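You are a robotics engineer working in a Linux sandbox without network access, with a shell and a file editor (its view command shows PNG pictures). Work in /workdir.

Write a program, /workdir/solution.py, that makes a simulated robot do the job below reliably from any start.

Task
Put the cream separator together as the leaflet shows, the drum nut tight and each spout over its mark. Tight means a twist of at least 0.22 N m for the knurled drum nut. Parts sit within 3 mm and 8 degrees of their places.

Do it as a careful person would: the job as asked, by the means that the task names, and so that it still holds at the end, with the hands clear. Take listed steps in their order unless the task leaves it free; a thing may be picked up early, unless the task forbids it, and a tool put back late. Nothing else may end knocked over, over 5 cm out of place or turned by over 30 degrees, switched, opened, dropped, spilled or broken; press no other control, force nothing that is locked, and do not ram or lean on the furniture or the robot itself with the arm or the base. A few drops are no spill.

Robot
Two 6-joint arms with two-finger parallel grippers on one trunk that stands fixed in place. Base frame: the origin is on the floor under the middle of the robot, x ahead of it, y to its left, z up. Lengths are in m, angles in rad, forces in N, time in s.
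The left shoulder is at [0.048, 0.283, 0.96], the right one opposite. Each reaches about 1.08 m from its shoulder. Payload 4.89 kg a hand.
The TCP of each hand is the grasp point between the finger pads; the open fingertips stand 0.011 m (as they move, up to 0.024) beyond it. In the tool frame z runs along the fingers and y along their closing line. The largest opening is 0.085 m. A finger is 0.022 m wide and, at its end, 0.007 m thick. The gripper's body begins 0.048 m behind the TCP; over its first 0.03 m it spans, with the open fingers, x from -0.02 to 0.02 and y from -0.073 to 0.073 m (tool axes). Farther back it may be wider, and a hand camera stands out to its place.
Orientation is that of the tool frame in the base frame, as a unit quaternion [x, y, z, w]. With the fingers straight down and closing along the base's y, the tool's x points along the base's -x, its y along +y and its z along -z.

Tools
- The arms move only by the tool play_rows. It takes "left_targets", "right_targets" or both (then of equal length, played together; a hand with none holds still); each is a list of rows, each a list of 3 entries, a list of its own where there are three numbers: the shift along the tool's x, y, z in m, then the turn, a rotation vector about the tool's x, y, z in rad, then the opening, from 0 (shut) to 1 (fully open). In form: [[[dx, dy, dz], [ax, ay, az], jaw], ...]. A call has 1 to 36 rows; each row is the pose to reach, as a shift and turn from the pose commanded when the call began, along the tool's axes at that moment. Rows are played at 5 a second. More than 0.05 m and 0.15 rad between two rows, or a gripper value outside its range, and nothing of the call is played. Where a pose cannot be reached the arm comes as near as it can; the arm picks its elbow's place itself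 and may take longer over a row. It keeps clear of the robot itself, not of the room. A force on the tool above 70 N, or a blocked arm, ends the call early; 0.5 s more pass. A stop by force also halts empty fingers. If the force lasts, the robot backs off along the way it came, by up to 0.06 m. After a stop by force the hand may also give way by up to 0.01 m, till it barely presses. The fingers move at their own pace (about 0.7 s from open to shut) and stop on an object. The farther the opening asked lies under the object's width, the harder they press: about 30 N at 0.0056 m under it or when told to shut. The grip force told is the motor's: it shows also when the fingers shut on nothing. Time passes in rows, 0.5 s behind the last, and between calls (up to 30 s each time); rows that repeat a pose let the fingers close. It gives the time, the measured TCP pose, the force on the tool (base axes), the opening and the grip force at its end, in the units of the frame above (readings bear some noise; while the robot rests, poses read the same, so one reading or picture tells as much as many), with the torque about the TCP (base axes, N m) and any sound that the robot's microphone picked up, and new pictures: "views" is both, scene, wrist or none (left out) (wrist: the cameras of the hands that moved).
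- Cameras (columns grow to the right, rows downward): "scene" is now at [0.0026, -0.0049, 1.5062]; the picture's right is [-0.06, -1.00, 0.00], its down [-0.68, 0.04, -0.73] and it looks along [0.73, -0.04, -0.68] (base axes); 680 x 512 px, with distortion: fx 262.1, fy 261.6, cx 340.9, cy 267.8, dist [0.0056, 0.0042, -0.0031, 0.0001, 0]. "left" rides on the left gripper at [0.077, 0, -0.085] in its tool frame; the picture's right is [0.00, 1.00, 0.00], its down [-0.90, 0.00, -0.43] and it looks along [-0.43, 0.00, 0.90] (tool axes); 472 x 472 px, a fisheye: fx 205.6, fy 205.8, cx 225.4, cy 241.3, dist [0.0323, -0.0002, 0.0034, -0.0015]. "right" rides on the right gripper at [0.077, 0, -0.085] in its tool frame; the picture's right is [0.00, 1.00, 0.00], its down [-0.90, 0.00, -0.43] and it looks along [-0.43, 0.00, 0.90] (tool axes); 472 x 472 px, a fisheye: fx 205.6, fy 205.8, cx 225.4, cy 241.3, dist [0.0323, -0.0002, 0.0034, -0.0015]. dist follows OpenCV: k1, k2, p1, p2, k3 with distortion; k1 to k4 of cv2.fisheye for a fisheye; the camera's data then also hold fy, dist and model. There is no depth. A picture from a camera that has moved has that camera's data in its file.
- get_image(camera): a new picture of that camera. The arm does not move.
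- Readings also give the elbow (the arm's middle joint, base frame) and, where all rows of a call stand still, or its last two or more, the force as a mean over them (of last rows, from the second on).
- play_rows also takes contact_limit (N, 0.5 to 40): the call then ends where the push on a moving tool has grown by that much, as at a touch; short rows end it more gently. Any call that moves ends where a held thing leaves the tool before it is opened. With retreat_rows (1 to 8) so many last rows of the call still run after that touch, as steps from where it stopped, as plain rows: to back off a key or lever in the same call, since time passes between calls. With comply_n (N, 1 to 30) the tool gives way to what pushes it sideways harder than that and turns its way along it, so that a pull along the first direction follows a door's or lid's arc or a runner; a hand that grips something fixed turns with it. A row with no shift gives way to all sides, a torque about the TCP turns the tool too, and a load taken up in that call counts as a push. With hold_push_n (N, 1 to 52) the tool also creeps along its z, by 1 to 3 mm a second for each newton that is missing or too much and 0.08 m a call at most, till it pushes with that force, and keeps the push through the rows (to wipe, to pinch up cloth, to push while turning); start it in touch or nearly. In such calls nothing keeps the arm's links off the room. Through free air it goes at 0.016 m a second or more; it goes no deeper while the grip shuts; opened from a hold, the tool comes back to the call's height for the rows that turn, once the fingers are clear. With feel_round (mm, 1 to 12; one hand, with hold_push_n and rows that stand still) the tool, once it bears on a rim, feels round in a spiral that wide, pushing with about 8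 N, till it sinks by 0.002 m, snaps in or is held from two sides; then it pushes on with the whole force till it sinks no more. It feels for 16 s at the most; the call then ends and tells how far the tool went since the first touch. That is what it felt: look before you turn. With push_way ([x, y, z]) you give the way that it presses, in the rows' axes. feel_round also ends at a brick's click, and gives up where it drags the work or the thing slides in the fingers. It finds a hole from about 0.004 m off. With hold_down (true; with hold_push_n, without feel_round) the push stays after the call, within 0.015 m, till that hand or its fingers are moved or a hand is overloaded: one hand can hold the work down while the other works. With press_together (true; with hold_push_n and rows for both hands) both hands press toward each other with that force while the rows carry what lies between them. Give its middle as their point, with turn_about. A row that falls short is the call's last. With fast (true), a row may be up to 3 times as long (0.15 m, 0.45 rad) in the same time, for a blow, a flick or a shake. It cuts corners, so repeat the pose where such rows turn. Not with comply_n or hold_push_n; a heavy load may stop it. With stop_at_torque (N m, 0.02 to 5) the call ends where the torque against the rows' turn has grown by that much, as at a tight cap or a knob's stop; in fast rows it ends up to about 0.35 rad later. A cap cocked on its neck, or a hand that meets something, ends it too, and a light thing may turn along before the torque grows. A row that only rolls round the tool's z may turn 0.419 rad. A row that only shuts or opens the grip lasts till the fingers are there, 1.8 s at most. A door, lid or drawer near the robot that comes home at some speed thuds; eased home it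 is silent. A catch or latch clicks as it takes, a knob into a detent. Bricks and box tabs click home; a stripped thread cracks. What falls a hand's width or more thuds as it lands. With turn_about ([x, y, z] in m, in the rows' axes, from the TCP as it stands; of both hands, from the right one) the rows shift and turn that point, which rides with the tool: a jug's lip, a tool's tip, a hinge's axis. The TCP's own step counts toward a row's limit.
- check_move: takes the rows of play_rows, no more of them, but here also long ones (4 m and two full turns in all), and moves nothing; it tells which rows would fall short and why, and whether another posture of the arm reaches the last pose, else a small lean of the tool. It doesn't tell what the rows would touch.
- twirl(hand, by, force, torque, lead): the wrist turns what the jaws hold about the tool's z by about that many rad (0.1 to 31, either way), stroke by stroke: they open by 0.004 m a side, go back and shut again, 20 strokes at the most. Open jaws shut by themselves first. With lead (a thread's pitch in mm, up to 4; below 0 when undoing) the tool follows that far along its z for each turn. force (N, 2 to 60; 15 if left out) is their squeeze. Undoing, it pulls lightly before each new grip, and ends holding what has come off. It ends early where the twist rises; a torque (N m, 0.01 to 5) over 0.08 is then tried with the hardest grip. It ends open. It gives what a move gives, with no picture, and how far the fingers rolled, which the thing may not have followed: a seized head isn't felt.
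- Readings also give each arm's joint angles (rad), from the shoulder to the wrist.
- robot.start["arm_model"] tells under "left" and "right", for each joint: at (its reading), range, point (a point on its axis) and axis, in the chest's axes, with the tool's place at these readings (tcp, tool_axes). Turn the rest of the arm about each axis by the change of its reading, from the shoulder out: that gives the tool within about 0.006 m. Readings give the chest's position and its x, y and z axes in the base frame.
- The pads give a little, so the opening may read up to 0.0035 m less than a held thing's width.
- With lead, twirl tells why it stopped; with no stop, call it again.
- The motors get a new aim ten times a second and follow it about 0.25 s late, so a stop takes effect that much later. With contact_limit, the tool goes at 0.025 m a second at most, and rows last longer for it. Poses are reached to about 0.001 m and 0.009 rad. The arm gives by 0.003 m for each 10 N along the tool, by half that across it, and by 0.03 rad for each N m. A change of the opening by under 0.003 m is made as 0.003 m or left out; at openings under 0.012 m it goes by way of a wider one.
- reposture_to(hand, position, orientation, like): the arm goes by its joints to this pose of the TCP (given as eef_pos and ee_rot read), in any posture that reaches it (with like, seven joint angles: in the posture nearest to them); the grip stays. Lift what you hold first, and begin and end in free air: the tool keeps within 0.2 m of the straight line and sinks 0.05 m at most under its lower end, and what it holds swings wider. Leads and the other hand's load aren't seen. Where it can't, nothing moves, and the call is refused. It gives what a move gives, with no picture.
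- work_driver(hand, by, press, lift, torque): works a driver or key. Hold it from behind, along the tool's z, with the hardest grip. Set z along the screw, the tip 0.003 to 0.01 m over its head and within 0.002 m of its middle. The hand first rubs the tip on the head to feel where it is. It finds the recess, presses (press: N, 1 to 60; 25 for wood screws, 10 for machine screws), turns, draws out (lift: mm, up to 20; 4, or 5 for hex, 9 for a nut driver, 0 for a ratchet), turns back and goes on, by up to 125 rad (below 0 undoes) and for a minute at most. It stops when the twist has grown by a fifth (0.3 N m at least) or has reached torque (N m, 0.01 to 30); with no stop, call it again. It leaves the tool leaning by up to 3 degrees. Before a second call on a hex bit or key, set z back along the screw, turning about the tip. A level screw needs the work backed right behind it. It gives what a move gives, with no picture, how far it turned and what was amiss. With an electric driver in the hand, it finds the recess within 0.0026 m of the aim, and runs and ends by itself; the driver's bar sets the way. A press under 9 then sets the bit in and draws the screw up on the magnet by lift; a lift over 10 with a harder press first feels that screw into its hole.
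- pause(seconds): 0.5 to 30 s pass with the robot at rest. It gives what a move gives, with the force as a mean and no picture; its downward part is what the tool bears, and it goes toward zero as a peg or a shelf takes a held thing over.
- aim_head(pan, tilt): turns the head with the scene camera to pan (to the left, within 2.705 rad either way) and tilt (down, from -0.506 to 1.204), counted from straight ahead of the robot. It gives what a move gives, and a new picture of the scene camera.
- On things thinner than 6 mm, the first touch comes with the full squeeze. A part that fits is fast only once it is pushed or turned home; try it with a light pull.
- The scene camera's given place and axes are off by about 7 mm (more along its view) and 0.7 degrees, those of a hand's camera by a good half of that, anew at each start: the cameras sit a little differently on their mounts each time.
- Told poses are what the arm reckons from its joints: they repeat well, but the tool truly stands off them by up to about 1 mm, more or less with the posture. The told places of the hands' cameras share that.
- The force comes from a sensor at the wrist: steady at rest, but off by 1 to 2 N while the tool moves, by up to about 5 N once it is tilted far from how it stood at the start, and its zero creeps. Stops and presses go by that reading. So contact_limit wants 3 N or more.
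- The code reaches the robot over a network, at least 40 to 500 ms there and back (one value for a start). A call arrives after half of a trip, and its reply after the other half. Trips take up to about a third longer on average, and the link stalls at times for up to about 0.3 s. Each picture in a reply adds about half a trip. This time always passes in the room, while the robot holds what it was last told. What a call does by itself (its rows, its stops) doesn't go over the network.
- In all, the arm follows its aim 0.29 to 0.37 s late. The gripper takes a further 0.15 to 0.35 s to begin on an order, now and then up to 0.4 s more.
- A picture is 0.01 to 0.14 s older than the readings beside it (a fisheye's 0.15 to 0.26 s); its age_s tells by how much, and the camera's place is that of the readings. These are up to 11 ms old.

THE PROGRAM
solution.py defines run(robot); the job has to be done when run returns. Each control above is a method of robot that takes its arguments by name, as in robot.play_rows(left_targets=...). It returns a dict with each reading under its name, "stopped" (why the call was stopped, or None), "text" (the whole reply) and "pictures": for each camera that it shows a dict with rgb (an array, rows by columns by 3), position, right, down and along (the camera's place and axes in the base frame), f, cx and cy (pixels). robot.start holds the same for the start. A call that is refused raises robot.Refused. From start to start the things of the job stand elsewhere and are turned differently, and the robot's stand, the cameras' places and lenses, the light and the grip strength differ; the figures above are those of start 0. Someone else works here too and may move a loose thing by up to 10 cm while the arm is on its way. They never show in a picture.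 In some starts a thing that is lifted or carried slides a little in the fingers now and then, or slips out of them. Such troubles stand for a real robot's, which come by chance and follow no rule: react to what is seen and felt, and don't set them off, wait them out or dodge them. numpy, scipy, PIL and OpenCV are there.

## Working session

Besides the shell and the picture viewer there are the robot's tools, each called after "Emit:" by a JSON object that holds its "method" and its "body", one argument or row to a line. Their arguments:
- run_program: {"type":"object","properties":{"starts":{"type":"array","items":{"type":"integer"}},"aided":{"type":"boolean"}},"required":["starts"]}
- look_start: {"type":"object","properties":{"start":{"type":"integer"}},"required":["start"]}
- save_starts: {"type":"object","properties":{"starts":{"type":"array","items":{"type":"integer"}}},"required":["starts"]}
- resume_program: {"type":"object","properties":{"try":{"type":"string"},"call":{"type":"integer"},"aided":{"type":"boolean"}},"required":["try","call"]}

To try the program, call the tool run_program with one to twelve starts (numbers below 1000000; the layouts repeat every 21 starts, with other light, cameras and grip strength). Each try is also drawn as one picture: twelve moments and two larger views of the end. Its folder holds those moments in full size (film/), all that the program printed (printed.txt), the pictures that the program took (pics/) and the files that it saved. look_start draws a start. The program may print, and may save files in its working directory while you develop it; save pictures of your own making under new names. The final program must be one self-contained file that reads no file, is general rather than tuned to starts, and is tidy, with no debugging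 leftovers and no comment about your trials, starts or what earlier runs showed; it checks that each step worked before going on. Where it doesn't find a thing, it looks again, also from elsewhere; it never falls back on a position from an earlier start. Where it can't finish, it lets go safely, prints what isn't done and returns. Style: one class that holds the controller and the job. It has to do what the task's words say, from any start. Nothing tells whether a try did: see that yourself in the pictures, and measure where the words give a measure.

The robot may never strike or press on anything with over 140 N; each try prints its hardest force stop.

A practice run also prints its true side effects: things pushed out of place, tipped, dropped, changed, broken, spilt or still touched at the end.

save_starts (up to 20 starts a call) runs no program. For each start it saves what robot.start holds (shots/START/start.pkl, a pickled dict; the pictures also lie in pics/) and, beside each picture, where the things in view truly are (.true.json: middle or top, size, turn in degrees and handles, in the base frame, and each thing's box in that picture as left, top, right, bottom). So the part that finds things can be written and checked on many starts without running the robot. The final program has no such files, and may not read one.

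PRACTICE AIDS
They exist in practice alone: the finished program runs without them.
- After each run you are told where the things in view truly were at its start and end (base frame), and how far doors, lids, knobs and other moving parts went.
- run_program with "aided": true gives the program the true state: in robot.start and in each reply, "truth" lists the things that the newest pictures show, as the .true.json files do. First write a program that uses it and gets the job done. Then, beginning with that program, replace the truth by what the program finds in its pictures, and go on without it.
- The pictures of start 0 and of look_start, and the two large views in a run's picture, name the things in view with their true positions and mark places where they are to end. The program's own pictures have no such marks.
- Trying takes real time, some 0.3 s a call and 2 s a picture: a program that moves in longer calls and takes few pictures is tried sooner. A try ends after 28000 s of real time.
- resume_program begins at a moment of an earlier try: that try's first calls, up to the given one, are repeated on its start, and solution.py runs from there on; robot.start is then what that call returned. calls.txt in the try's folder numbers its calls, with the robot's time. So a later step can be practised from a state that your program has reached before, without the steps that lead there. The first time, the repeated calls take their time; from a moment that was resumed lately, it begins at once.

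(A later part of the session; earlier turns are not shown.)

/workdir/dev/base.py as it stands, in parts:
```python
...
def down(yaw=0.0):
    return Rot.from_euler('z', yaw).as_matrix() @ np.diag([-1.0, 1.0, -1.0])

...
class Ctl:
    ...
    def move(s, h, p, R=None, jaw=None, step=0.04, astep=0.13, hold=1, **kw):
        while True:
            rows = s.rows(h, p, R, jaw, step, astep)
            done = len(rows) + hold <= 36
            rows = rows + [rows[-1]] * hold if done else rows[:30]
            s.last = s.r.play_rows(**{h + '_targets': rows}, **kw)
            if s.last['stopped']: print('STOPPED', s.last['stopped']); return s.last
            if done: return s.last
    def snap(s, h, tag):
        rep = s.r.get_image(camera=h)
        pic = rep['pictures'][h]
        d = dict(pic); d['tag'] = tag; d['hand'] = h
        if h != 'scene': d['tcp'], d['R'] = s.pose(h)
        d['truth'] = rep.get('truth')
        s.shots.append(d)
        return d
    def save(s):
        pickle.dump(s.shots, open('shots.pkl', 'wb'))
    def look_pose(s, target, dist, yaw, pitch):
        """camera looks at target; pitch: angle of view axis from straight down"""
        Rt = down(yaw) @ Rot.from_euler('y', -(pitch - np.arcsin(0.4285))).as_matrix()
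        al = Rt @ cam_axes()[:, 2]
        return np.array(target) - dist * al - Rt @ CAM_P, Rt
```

Emit:
{"method": "run_program", "body": {
  "starts": [0],
  "aided": true
}}

```text
start 0: the program ran to its end; ended at 30 s after 20 calls; force stops 0; side effects: none; picture: runs/003_start0/film.png
truly, at the start (base frame, m): drum bottom middle [0.929, 0.132, 0.779], turned -19.0 degrees; disc stack middle [0.759, 0.311, 0.764], turned -93.0 degrees; parting cone middle [0.653, 0.379, 0.758], turned 26.0 degrees; drum hood middle [0.731, 0.171, 0.77], turned -83.0 degrees; milk spout middle [0.672, -0.231, 0.754], turned 3.0 degrees; cream spout middle [0.971, 0.342, 0.754], turned -63.0 degrees; float chamber middle [0.855, -0.197, 0.76], turned 97.0 degrees; milk float middle [0.808, 0.419, 0.752], turned -101.0 degrees; supply tank middle [0.961, -0.466, 0.781], turned 110.0 degrees; tank tap middle [0.73, -0.507, 0.785], turned -147.0 degrees; knurled drum nut middle [0.804, 0.528, 0.747], turned -7.0 degrees; tap holder middle [0.695, -0.39, 0.756], turned -90.0 degrees
truly, at the end (base frame, m): drum bottom middle [0.929, 0.132, 0.779], turned -19.0 degrees; disc stack middle [0.759, 0.311, 0.764], turned -93.0 degrees; parting cone middle [0.653, 0.379, 0.758], turned 26.0 degrees; drum hood middle [0.731, 0.171, 0.77], turned -83.0 degrees; milk spout middle [0.672, -0.231, 0.754], turned 3.0 degrees; cream spout middle [0.971, 0.342, 0.754], turned -63.0 degrees; float chamber middle [0.855, -0.197, 0.76], turned 97.0 degrees; milk float middle [0.808, 0.419, 0.752], turned -101.0 degrees; supply tank middle [0.961, -0.466, 0.781], turned 110.0 degrees; tank tap middle [0.73, -0.507, 0.785], turned -147.0 degrees; knurled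 drum nut middle [0.804, 0.528, 0.747], turned -7.0 degrees; tap holder middle [0.695, -0.39, 0.756], turned -90.0 degrees
ht_contact_force: [-0.7, 2.3, -1.8]
right_wrist_torque: [-0.26, -0.24, -0.2]
right_gripper_width: 0.0852
right_grasp_force: 0.1
right_joint angles: [0.213, 1.302, 0.0, 0.021, 1.923, 1.688, 0.173]
right_elbow: [0.4591, -0.326, 1.073]
right hand out of reach, approached as far as the arm can: row 1 (row 1: joint 3 at its end (1 is at the shoulder); short by 0.012 m and 0.0 rad)
right joints allow a turn about the tool's z of: [2.793, -3.142]
chest position: [0.0001, 0.0001, 0.96]
chest axes: [[1.0, -0.0001, 0.0], [0.0001, 1.0, -0.0001], [0.0, 0.0001, 1.0]]
head pan, tilt: [-0.056, 0.752]
[ 1.03824915 -0.22        0.92363839]
time: 10.6
left_eef_pos: [0.5501, 0.4493, 1.1004]
left_ee_rot: [0.0, 1.0, -0.002, 0.0]
left_contact_force: [0.5, -0.7, -0.4]
left_wrist_torque: [0.09, 0.07, 0.0]
left_gripper_width: 0.0852
left_grasp_force: 0.1
left_joint angles: [-0.339, -0.042, 0.0, 1.719, 1.677, 1.567, -0.339]
left_elbow: [0.0459, 0.4081, 1.3849]
right_eef_pos: [1.0388, -0.2197, 0.9229]
right_ee_rot: [0.002, 0.954, 0.0, 0.299]
right_contact_force: [0.4, 2.1, -2.2]
right_wrist_torque: [-0.27, -0.15, -0.19]
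right_gripper_width: 0.0852
right_grasp_force: 0.0
right_joint angles: [0.079, 1.14, 0.0, 0.616, 2.363, 1.618, 0.07]
right_elbow: [0.4441, -0.383, 1.137]
right joints allow a turn about the tool's z of: [2.967, -2.967]
chest position: [0.0001, -0.0, 0.96]
chest axes: [[1.0, -0.0001, 0.0], [0.0001, 1.0, -0.0001], [0.0, 0.0001, 1.0]]
head pan, tilt: [-0.056, 0.752]
[ 1.03824915 -0.05        0.92363839]
time: 12.8
left_eef_pos: [0.5495, 0.45, 1.1004]
left_ee_rot: [0.0, 1.0, -0.002, 0.0]
left_contact_force: [1.4, -0.1, -1.1]
left_wrist_torque: [0.01, 0.21, 0.0]
left_gripper_width: 0.0852
left_grasp_force: 0.1
left_joint angles: [-0.339, -0.042, 0.0, 1.721, 1.677, 1.567, -0.339]
left_elbow: [0.045, 0.407, 1.3851]
right_eef_pos: [1.0365, -0.0827, 0.9231]
right_ee_rot: [-0.002, 0.953, 0.0, 0.301]
right_contact_force: [0.0, 2.0, -1.6]
right_wrist_torque: [-0.24, -0.13, -0.17]
right_gripper_width: 0.0852
right_grasp_force: 0.0
right_joint angles: [0.234, 1.417, 0.0, 0.054, 2.07, 1.703, 0.188]
right_elbow: [0.4671, -0.3161, 1.0248]
right hand out of reach, approached as far as the arm can: row 5 (row 5: joint 3 at its end (1 is at the shoulder); short by 0.033 m and 0.0 rad)
right joints allow a turn about the tool's z of: [2.793, -3.142]
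chest position: [0.0001, -0.0, 0.96]
chest axes: [[1.0, 0.0001, 0.0], [-0.0001, 1.0, 0.0], [0.0, 0.0, 1.0]]
head pan, tilt: [-0.056, 0.752]
```

```bash
cd /workdir; ls runs/003_start0 runs/003_start0/*/; head -c 1500 runs/003_start0/printed.txt; cat runs/003_start0/calls.txt | head -8
cat > dev/sheet.py <<'EOF'
import sys,pickle,cv2,numpy as np
def sheet(ims,path,cols=3,scale=1.0):
    h=max(i.shape[0] for i in ims); w=max(i.shape[1] for i in ims)
    rows=(len(ims)+cols-1)//cols
    W=np.zeros((rows*h,cols*w,3),np.uint8)
    for k,i in enumerate(ims): W[(k//cols)*h:(k//cols)*h+i.shape[0],(k%cols)*w:(k%cols)*w+i.shape[1]]=i
    if scale!=1: W=cv2.resize(W,None,fx=scale,fy=scale,interpolation=cv2.INTER_CUBIC if scale>1 else cv2.INTER_AREA)
    cv2.imwrite(path,W[:,:,::-1])
EOF
python3 -c "
import sys; sys.path.insert(0,'dev')
from sheet import *
import glob
S=pickle.load(open(glob.glob('runs/003_start0/**/shots.pkl',recursive=True)[0],'rb'))
sheet([s['rgb'][::-1,::-1] for s in S[:8]],'pics/a.png',4)
"
```

```text
runs/003_start0:
calls.txt
film
film.png
pics
printed.txt
shots.pkl
solution.py

runs/003_start0/film/:
00_0s.png
01_6s.png
02_6s.png
03_11s.png
04_11s.png
05_17s.png
06_17s.png
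07_26s.png
08_26s.png
09_30s.png
10_30s.png
11_30s.png

runs/003_start0/pics/:
000_left.json
000_left.png
000_right.json
000_right.png
000_scene.json
000_scene.png
004_right.json
004_right.png
006_right.json
006_right.png
008_right.json
008_right.png
010_right.json
010_right.png
013_right.json
013_right.png
017_right.json
017_right.png
019_right.json
019_right.png
022_right.json
022_right.png
024_scene.json
024_scene.png
/workdir/runs/003_start0
[{'name': 'drum bottom', 'centre': [0.929, 0.132, 0.779], 'size': [0.092, 0.092, 0.078], 'yaw': -19.0, 'tilt': 0, 'foot_top_z': [0.74, 0.818]}, {'name': 'disc stack', 'centre': [0.759, 0.311, 0.764], 'size': [0.066, 0.066, 0.048], 'yaw': -93.0, 'tilt': 0, 'foot_top_z': [0.74, 0.788]}, {'name': 'parting cone', 'centre': [0.653, 0.379, 0.758], 'size': [0.075, 0.073, 0.036], 'yaw': 26.0, 'tilt': 0, 'foot_top_z': [0.74, 0.776]}, {'name': 'drum hood', 'centre': [0.731, 0.171, 0.77], 'size': [0.084, 0.084, 0.06], 'yaw': -83.0, 'tilt': 0, 'foot_top_z': [0.74, 0.8]}, {'name': 'milk spout', 'centre': [0.672, -0.231, 0.754], 'size': [0.124, 0.196, 0.029], 'yaw': 3.0, 'tilt': 0, 'foot_top_z': [0.74, 0.769]}, {'name': 'cream spout', 'centre': [0.971, 0.342, 0.754], 'size': [0.124, 0.196, 0.029], 'yaw': -63.0, 'tilt': 0, 'foot_top_z': [0.74, 0.769]}, {'name': 'float chamber', 'centre': [0.855, -0.197, 0.76], 'size': [0.124, 0.124, 0.041], 'yaw': 97.0, 'tilt': 0, 'foot_top_z': [0.74, 0.781]}, {'name': 'milk float', 'centre': [0.808, 0.419, 0.752], 'size': [0.049, 0.049, 0.023], 'yaw': -101.0, 'tilt': 0, 'foot_top_z': [0.74, 0.763]}, {'name': 'supply tank', 'centre': [0.961, -0.466, 0.781], 'size': [0.169, 0.169, 0.082], 'yaw': 110.0, 'tilt': 0, 'foot_top_z': [0.74, 0.822]}, {'name': 'tank tap', 'centre': [0.73, -0.507, 0.785], 'size': [0.026,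 0.026, 0.09], 'yaw': -147.0, 'tilt': 0, 'foot_top_z': [0.74, 0.83]}, {'name': 'knurled drum nut', 'centre': [0.804, 0.528, 01 2.3 s play_rows
2 5.7 s play_rows
3 5.8 s get_image
4 7.3 s play_rows
5 7.4 s get_image
6 8.6 s play_rows
7 8.8 s get_image
8 10.6 s play_rows
```

View /workdir/pics/a.png

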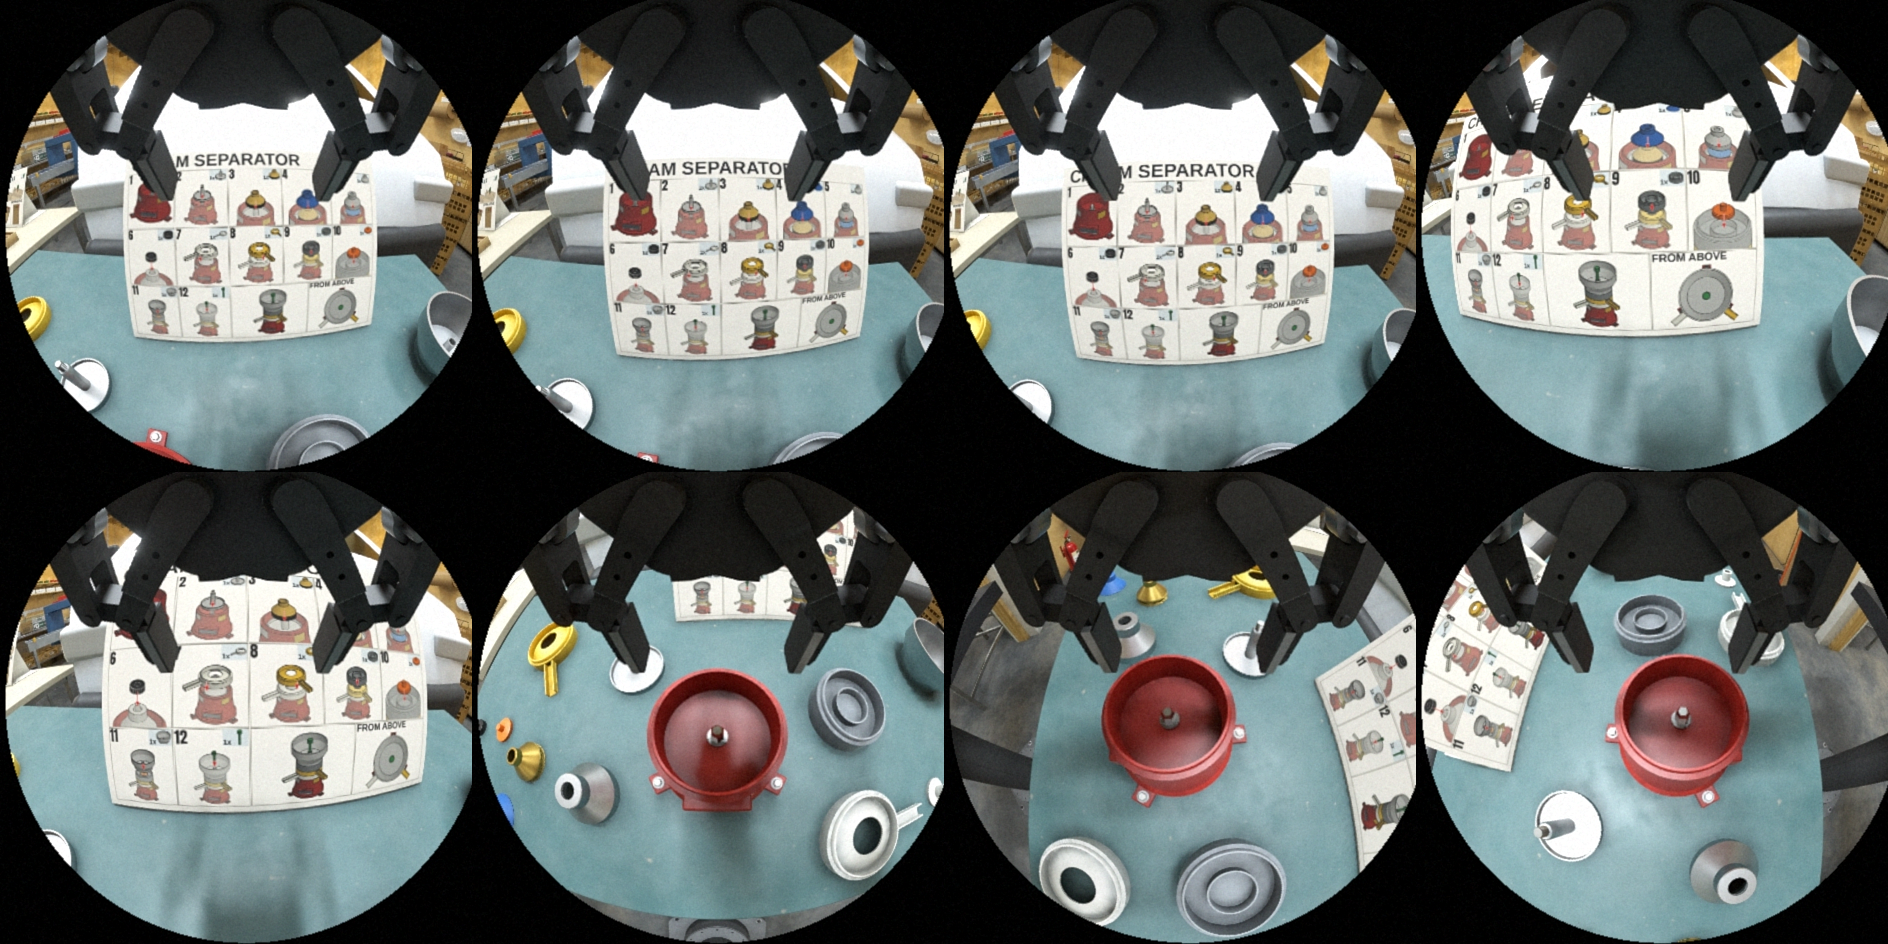

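```bash
cd /workdir; python3 -c "
import sys; sys.path.insert(0,'dev')
from sheet import *
S=pickle.load(open('runs/003_start0/shots.pkl','rb'))
a=S[3]['rgb'][::-1,::-1][90:340,30:360]; b=S[4]['rgb'][::-1,::-1][95:345,100:430]
sheet([a,b],'pics/a.png',1,4)
"
```

```text
(no output)
```

View /workdir/pics/a.png

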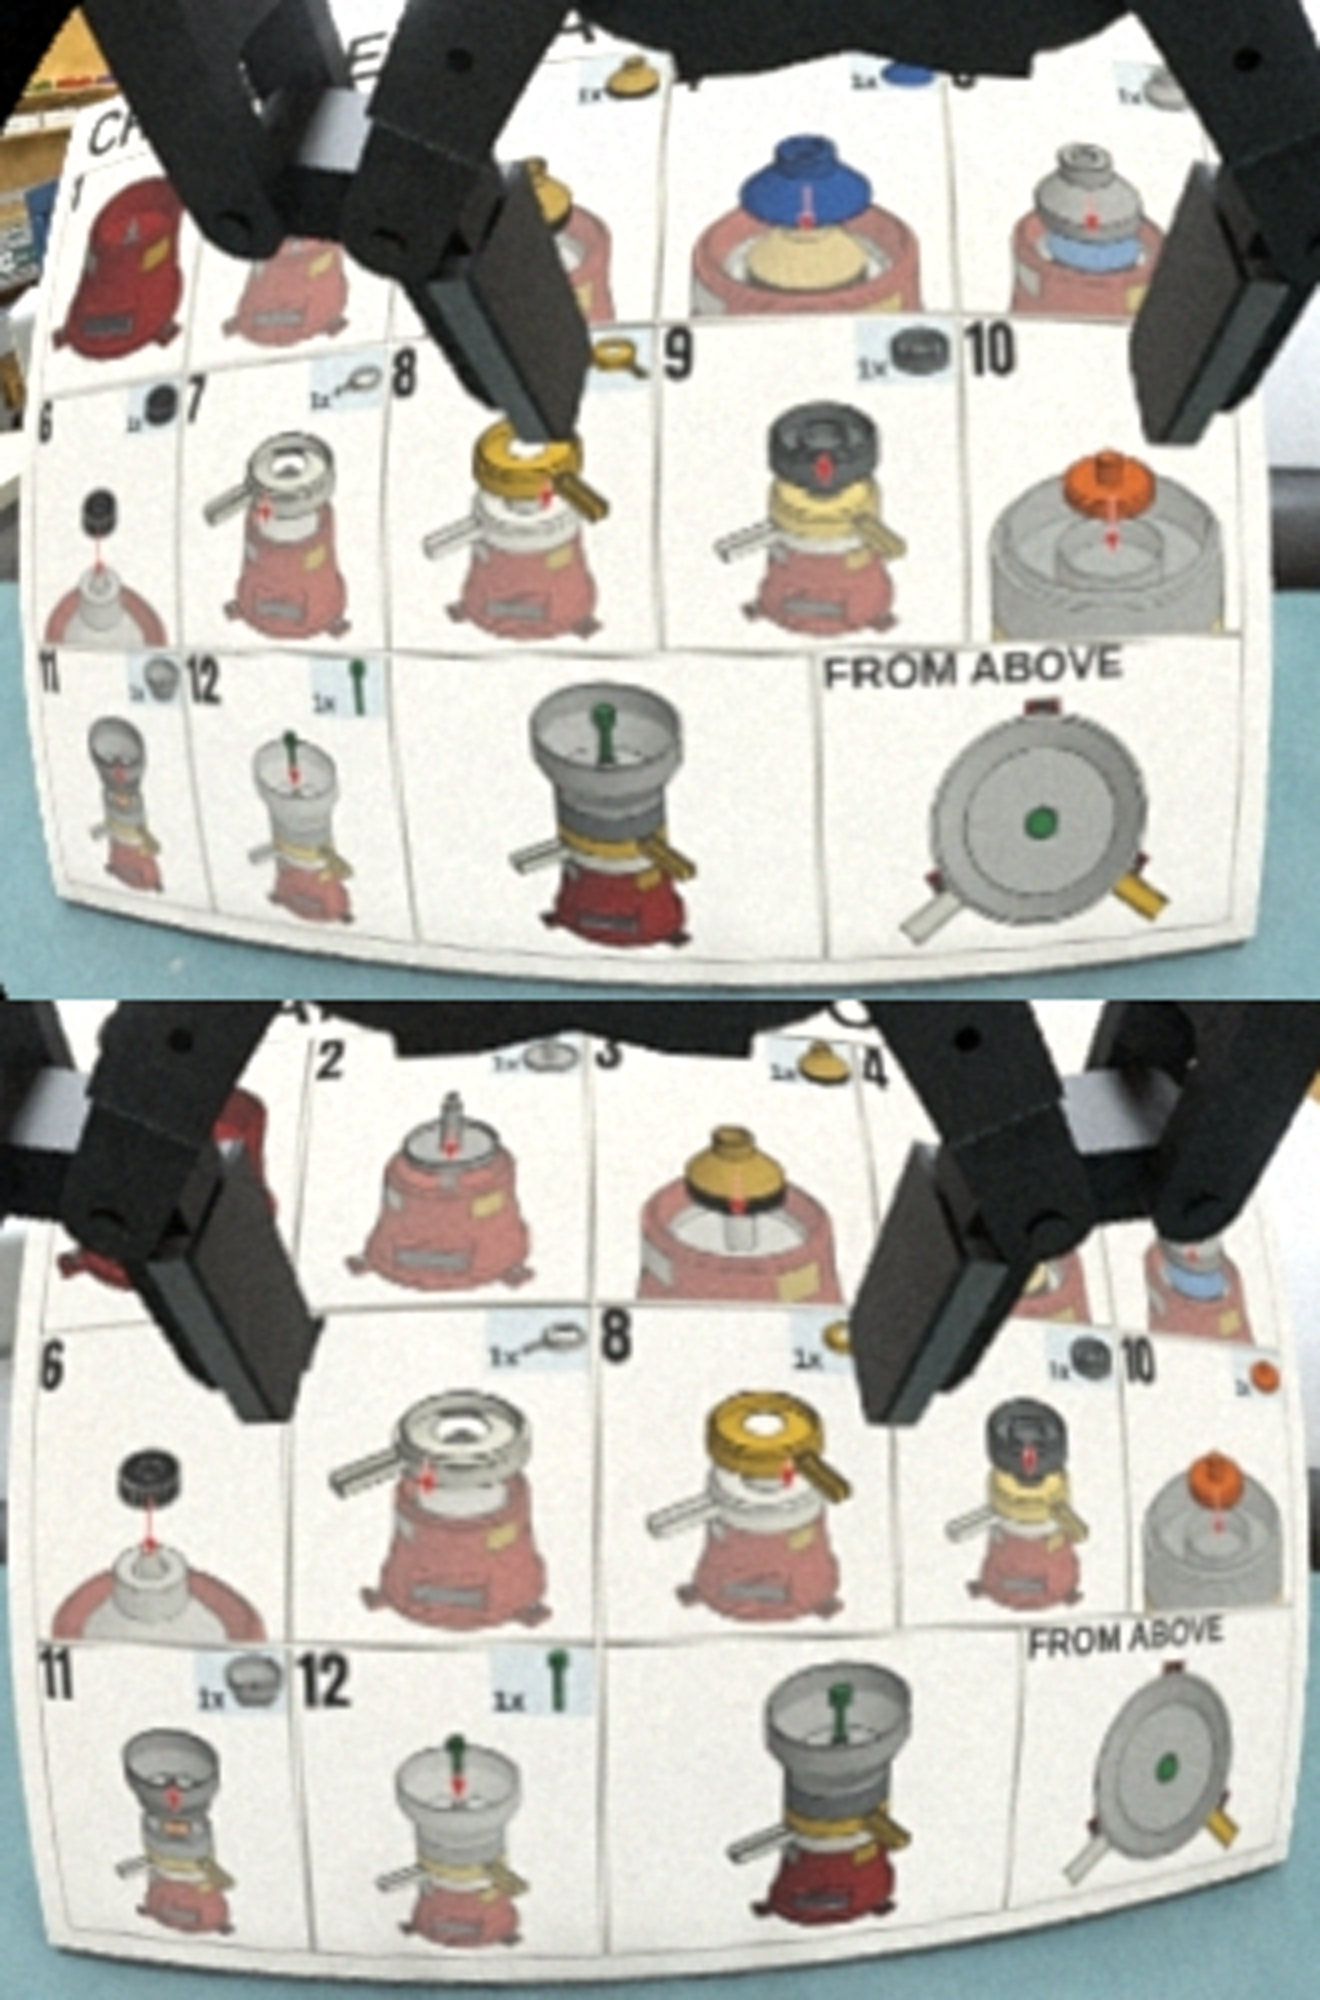

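View /workdir/runs/003_start0/film.png

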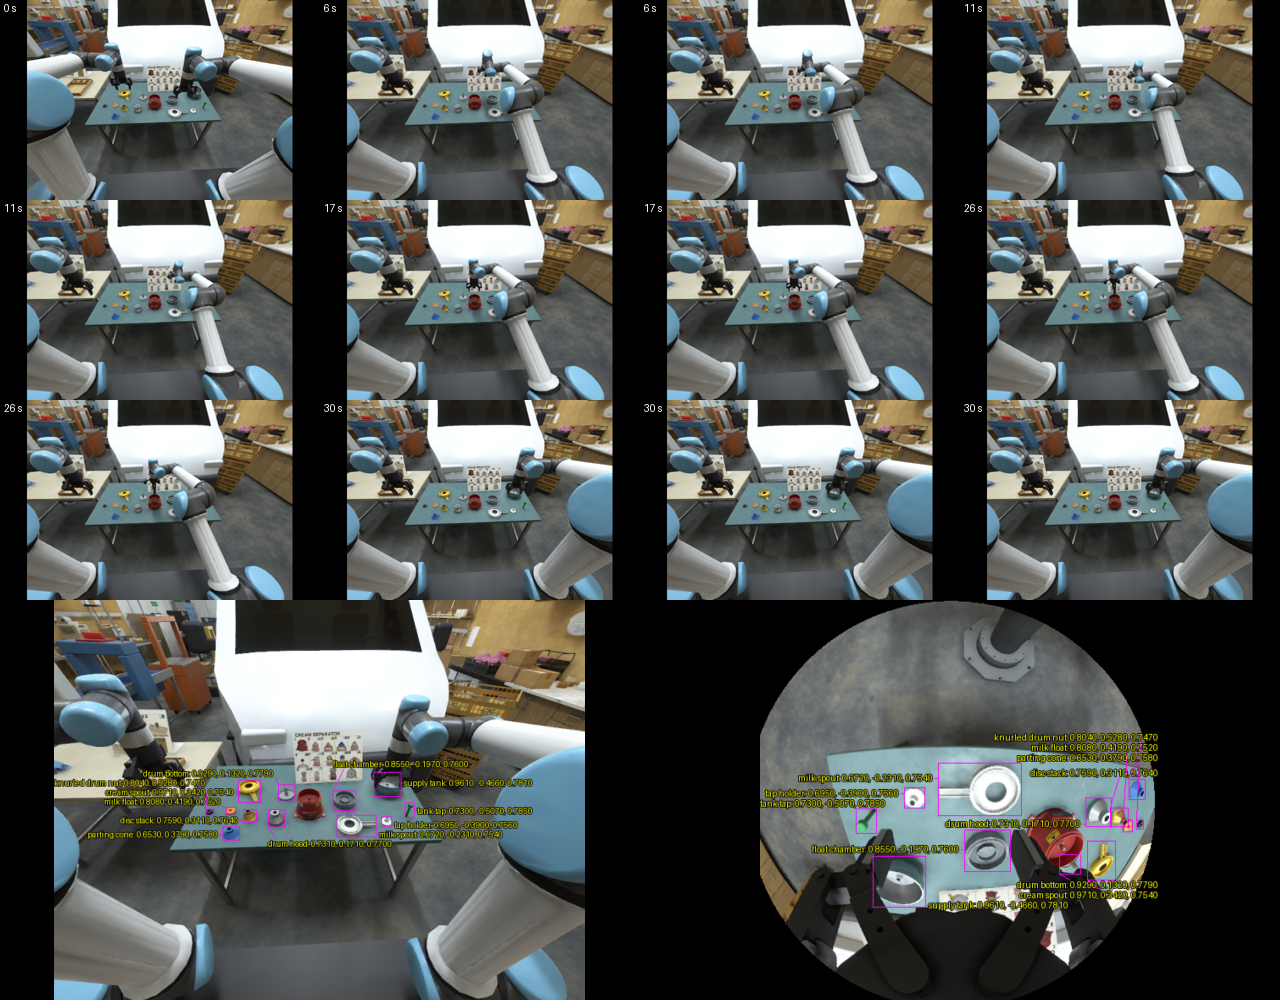

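```bash
cd /workdir; cat > solution.py <<'EOF'
import sys; sys.path.insert(0,'/workdir/dev')
from base import *
def run(robot):
    c=Ctl(robot)
    T={t['name']:t for t in robot.start['truth']}
    H=np.array([0.82,0.003,0.84])
    for h,o,sg in (('left','right',1),('right','left',-1)):
        c.move(o,[0.55,-sg*0.45,1.1],down(0))
        c.move(h,[0.8,0,1.0],down(0))
        for yaw,z in [(0,0.90),(1.0,0.9),(2.0,0.9),(2.0,0.98),(-1,0.98),(-2,0.9),(-1,0.9),(0,1.0)]:
            c.move(h,[H[0],H[1],z],down(yaw),hold=2); c.snap(h,'housing')
        if h=='left':
            for yaw in (-0.8,0,0.8):
                p,R=c.look_pose([H[0],H[1],0.80],0.25,yaw,0.85)
                c.move(h,p,R,hold=2); c.snap(h,'housing_side')
            c.move(h,[0.75,0,1.0],down(0))
        for n,t in T.items():
            x,y,z=t['centre']
            if (y>0)!=(sg>0): continue
            top=t['foot_top_z'][1]
            c.move(h,[x-0.03,y,0.95],down(0))
            c.move(h,[x,y,top+0.04],down(0),hold=2); c.snap(h,n)
            c.move(h,[x+0.06,y,max(top+0.04,0.86)],down(0),hold=2); c.snap(h,n)
            c.move(h,[x,y,0.95],down(0))
            p,R=c.look_pose([x,y,z],0.24,0,0.9)
            p[2]=max(p[2],top+0.04)
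            c.move(h,p+[0,0,0.08],R)
            c.move(h,p,R,hold=2); c.snap(h,n)
            c.move(h,p+[0,0,0.08],R)
        c.move(h,[0.7,sg*0.3,1.05],down(0))
    c.save()
EOF
```

```text
(no output)
```

Emit:
{"method": "run_program", "body": {
  "starts": [0],
  "aided": true
}}

```text
start 0: the program ran to its end; ended at 227 s after 165 calls; force stops 0; side effects: none; picture: runs/004_start0/film.png
truly, at the start (base frame, m): drum bottom middle [0.929, 0.132, 0.779], turned -19.0 degrees; disc stack middle [0.759, 0.311, 0.764], turned -93.0 degrees; parting cone middle [0.653, 0.379, 0.758], turned 26.0 degrees; drum hood middle [0.731, 0.171, 0.77], turned -83.0 degrees; milk spout middle [0.672, -0.231, 0.754], turned 3.0 degrees; cream spout middle [0.971, 0.342, 0.754], turned -63.0 degrees; float chamber middle [0.855, -0.197, 0.76], turned 97.0 degrees; milk float middle [0.808, 0.419, 0.752], turned -101.0 degrees; supply tank middle [0.961, -0.466, 0.781], turned 110.0 degrees; tank tap middle [0.73, -0.507, 0.785], turned -147.0 degrees; knurled drum nut middle [0.804, 0.528, 0.747], turned -7.0 degrees; tap holder middle [0.695, -0.39, 0.756], turned -90.0 degrees
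truly, at the end (base frame, m): drum bottom middle [0.929, 0.132, 0.779], turned -19.0 degrees; disc stack middle [0.759, 0.311, 0.764], turned -93.0 degrees; parting cone middle [0.653, 0.379, 0.758], turned 26.0 degrees; drum hood middle [0.731, 0.171, 0.77], turned -83.0 degrees; milk spout middle [0.672, -0.231, 0.754], turned 3.0 degrees; cream spout middle [0.971, 0.342, 0.754], turned -63.0 degrees; float chamber middle [0.855, -0.197, 0.76], turned 97.0 degrees; milk float middle [0.808, 0.419, 0.752], turned -101.0 degrees; supply tank middle [0.961, -0.466, 0.781], turned 110.0 degrees; tank tap middle [0.73, -0.507, 0.785], turned -147.0 degrees; knurled drum nut middle [0.804, 0.528, 0.747], turned -7.0 degrees; tap holder middle [0.695, -0.39, 0.756], turned -90.0 degrees
```

```bash
cd /workdir; cat runs/004_start0/printed.txt | head; cat > dev/geo.py <<'EOF'
import numpy as np, cv2, pickle
from scipy.spatial.transform import Rotation as Rot
class Cam:
    def __init__(s,pic,corr=None):
        s.rgb=pic['rgb']; s.p=np.array(pic['position'],float)
        R=np.column_stack([pic['right'],pic['down'],pic['along']]); u,_,v=np.linalg.svd(R); s.R=u@v
        if corr is not None:
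            s.p=s.p+s.R@corr[:3]; s.R=s.R@Rot.from_rotvec(corr[3:6]).as_matrix()
        s.f=np.array([pic['f'],pic['fy']]); s.c=np.array([pic['cx'],pic['cy']]); s.k=np.array(pic['dist']); s.fish=pic['model']=='fisheye'
    def project(s,P):
        q=(np.asarray(P,float)-s.p)@s.R
        x,y,z=q[...,0],q[...,1],q[...,2]; k=s.k
        if s.fish:
            r=np.hypot(x,y)+1e-12; t=np.arctan2(r,z); t2=t*t
            d=t*(1+t2*(k[0]+t2*(k[1]+t2*(k[2]+t2*k[3]))))/r
            return np.stack([x*d,y*d],-1)*s.f+s.c
        x=x/z;y=y/z; r2=x*x+y*y; g=1+r2*(k[0]+r2*(k[1]+r2*k[4]))
        return np.stack([x*g+2*k[2]*x*y+k[3]*(r2+2*x*x),y*g+k[2]*(r2+2*y*y)+2*k[3]*x*y],-1)*s.f+s.c
    def ray(s,uv):
        m=(np.asarray(uv,float)-s.c)/s.f; k=s.k
        if s.fish:
            d=np.linalg.norm(m,axis=-1)+1e-12; t=d.copy()
            for _ in range(8):
                t2=t*t; t=d/(1+t2*(k[0]+t2*(k[1]+t2*(k[2]+t2*k[3]))))
            q=np.concatenate([m*(np.sin(t)/d)[...,None],np.cos(t)[...,None]],-1)
        else:
            r2=(m**2).sum(-1,keepdims=True); q=np.concatenate([m/(1+r2*(k[0]+r2*k[1])),np.ones_like(r2)],-1)
        return q@s.R.T
    def hit(s,uv,z):
        d=s.ray(uv); return s.p+d*((z-s.p[2])/d[...,2])[...,None]
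    def view(s,target,half,n=400):
        """upright pinhole crop round target; half = half-width in m at the target"""
        a=np.array(target)-s.p; D=np.linalg.norm(a); a/=D
        r=-s.R[:,0]; r=r-a*(r@a); 
        if abs(a[2])<0.9: r=np.cross(a,[0,0,1.])
        r/=np.linalg.norm(r); d=np.cross(a,r)
        g=(np.arange(n)-(n-1)/2)/(n/2)*half
        P=np.array(target)+g[None,:,None]*r+g[:,None,None]*d
        uv=s.project(P).astype(np.float32)
        im=cv2.remap(s.rgb,uv[...,0],uv[...,1],cv2.INTER_CUBIC)
        def proj(Q):
            q=np.asarray(Q)-s.p; w=q@a
            return np.stack([q@r,q@d],-1)*(D/w)[...,None]/half*(n/2)+(n-1)/2
        return im,proj
EOF
python3 -c "
import sys; sys.path.insert(0,'dev')
from sheet import *; from geo import *
import json
S=pickle.load(open('runs/004_start0/shots.pkl','rb'))
T={t['name']:t for t in json.load(open('shots/0/pics/000_scene.true.json'))['things']}
ims=[Cam(s).view([0.82,0.003,0.81],0.11,450)[0] for s in S if s['tag'].startswith('housing') and s['hand']=='left']
ims=[ims[i] for i in (0,1,2,8,9,10)]
sheet(ims,'pics/a.png',3)
for k,names in enumerate([['drum bottom','disc stack','parting cone','drum hood'],['knurled drum nut','milk float','tank tap','tap holder'],['milk spout','cream spout','float chamber','supply tank']]):
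    ims=[]
    for n in names:
        for s in S:
            if s['tag']==n: ims.append(Cam(s).view(T[n]['centre'],max(T[n]['size'])*0.68,400)[0])
    sheet(ims,f'pics/b{k}.png',3)
"
```

```text
(no output)
```

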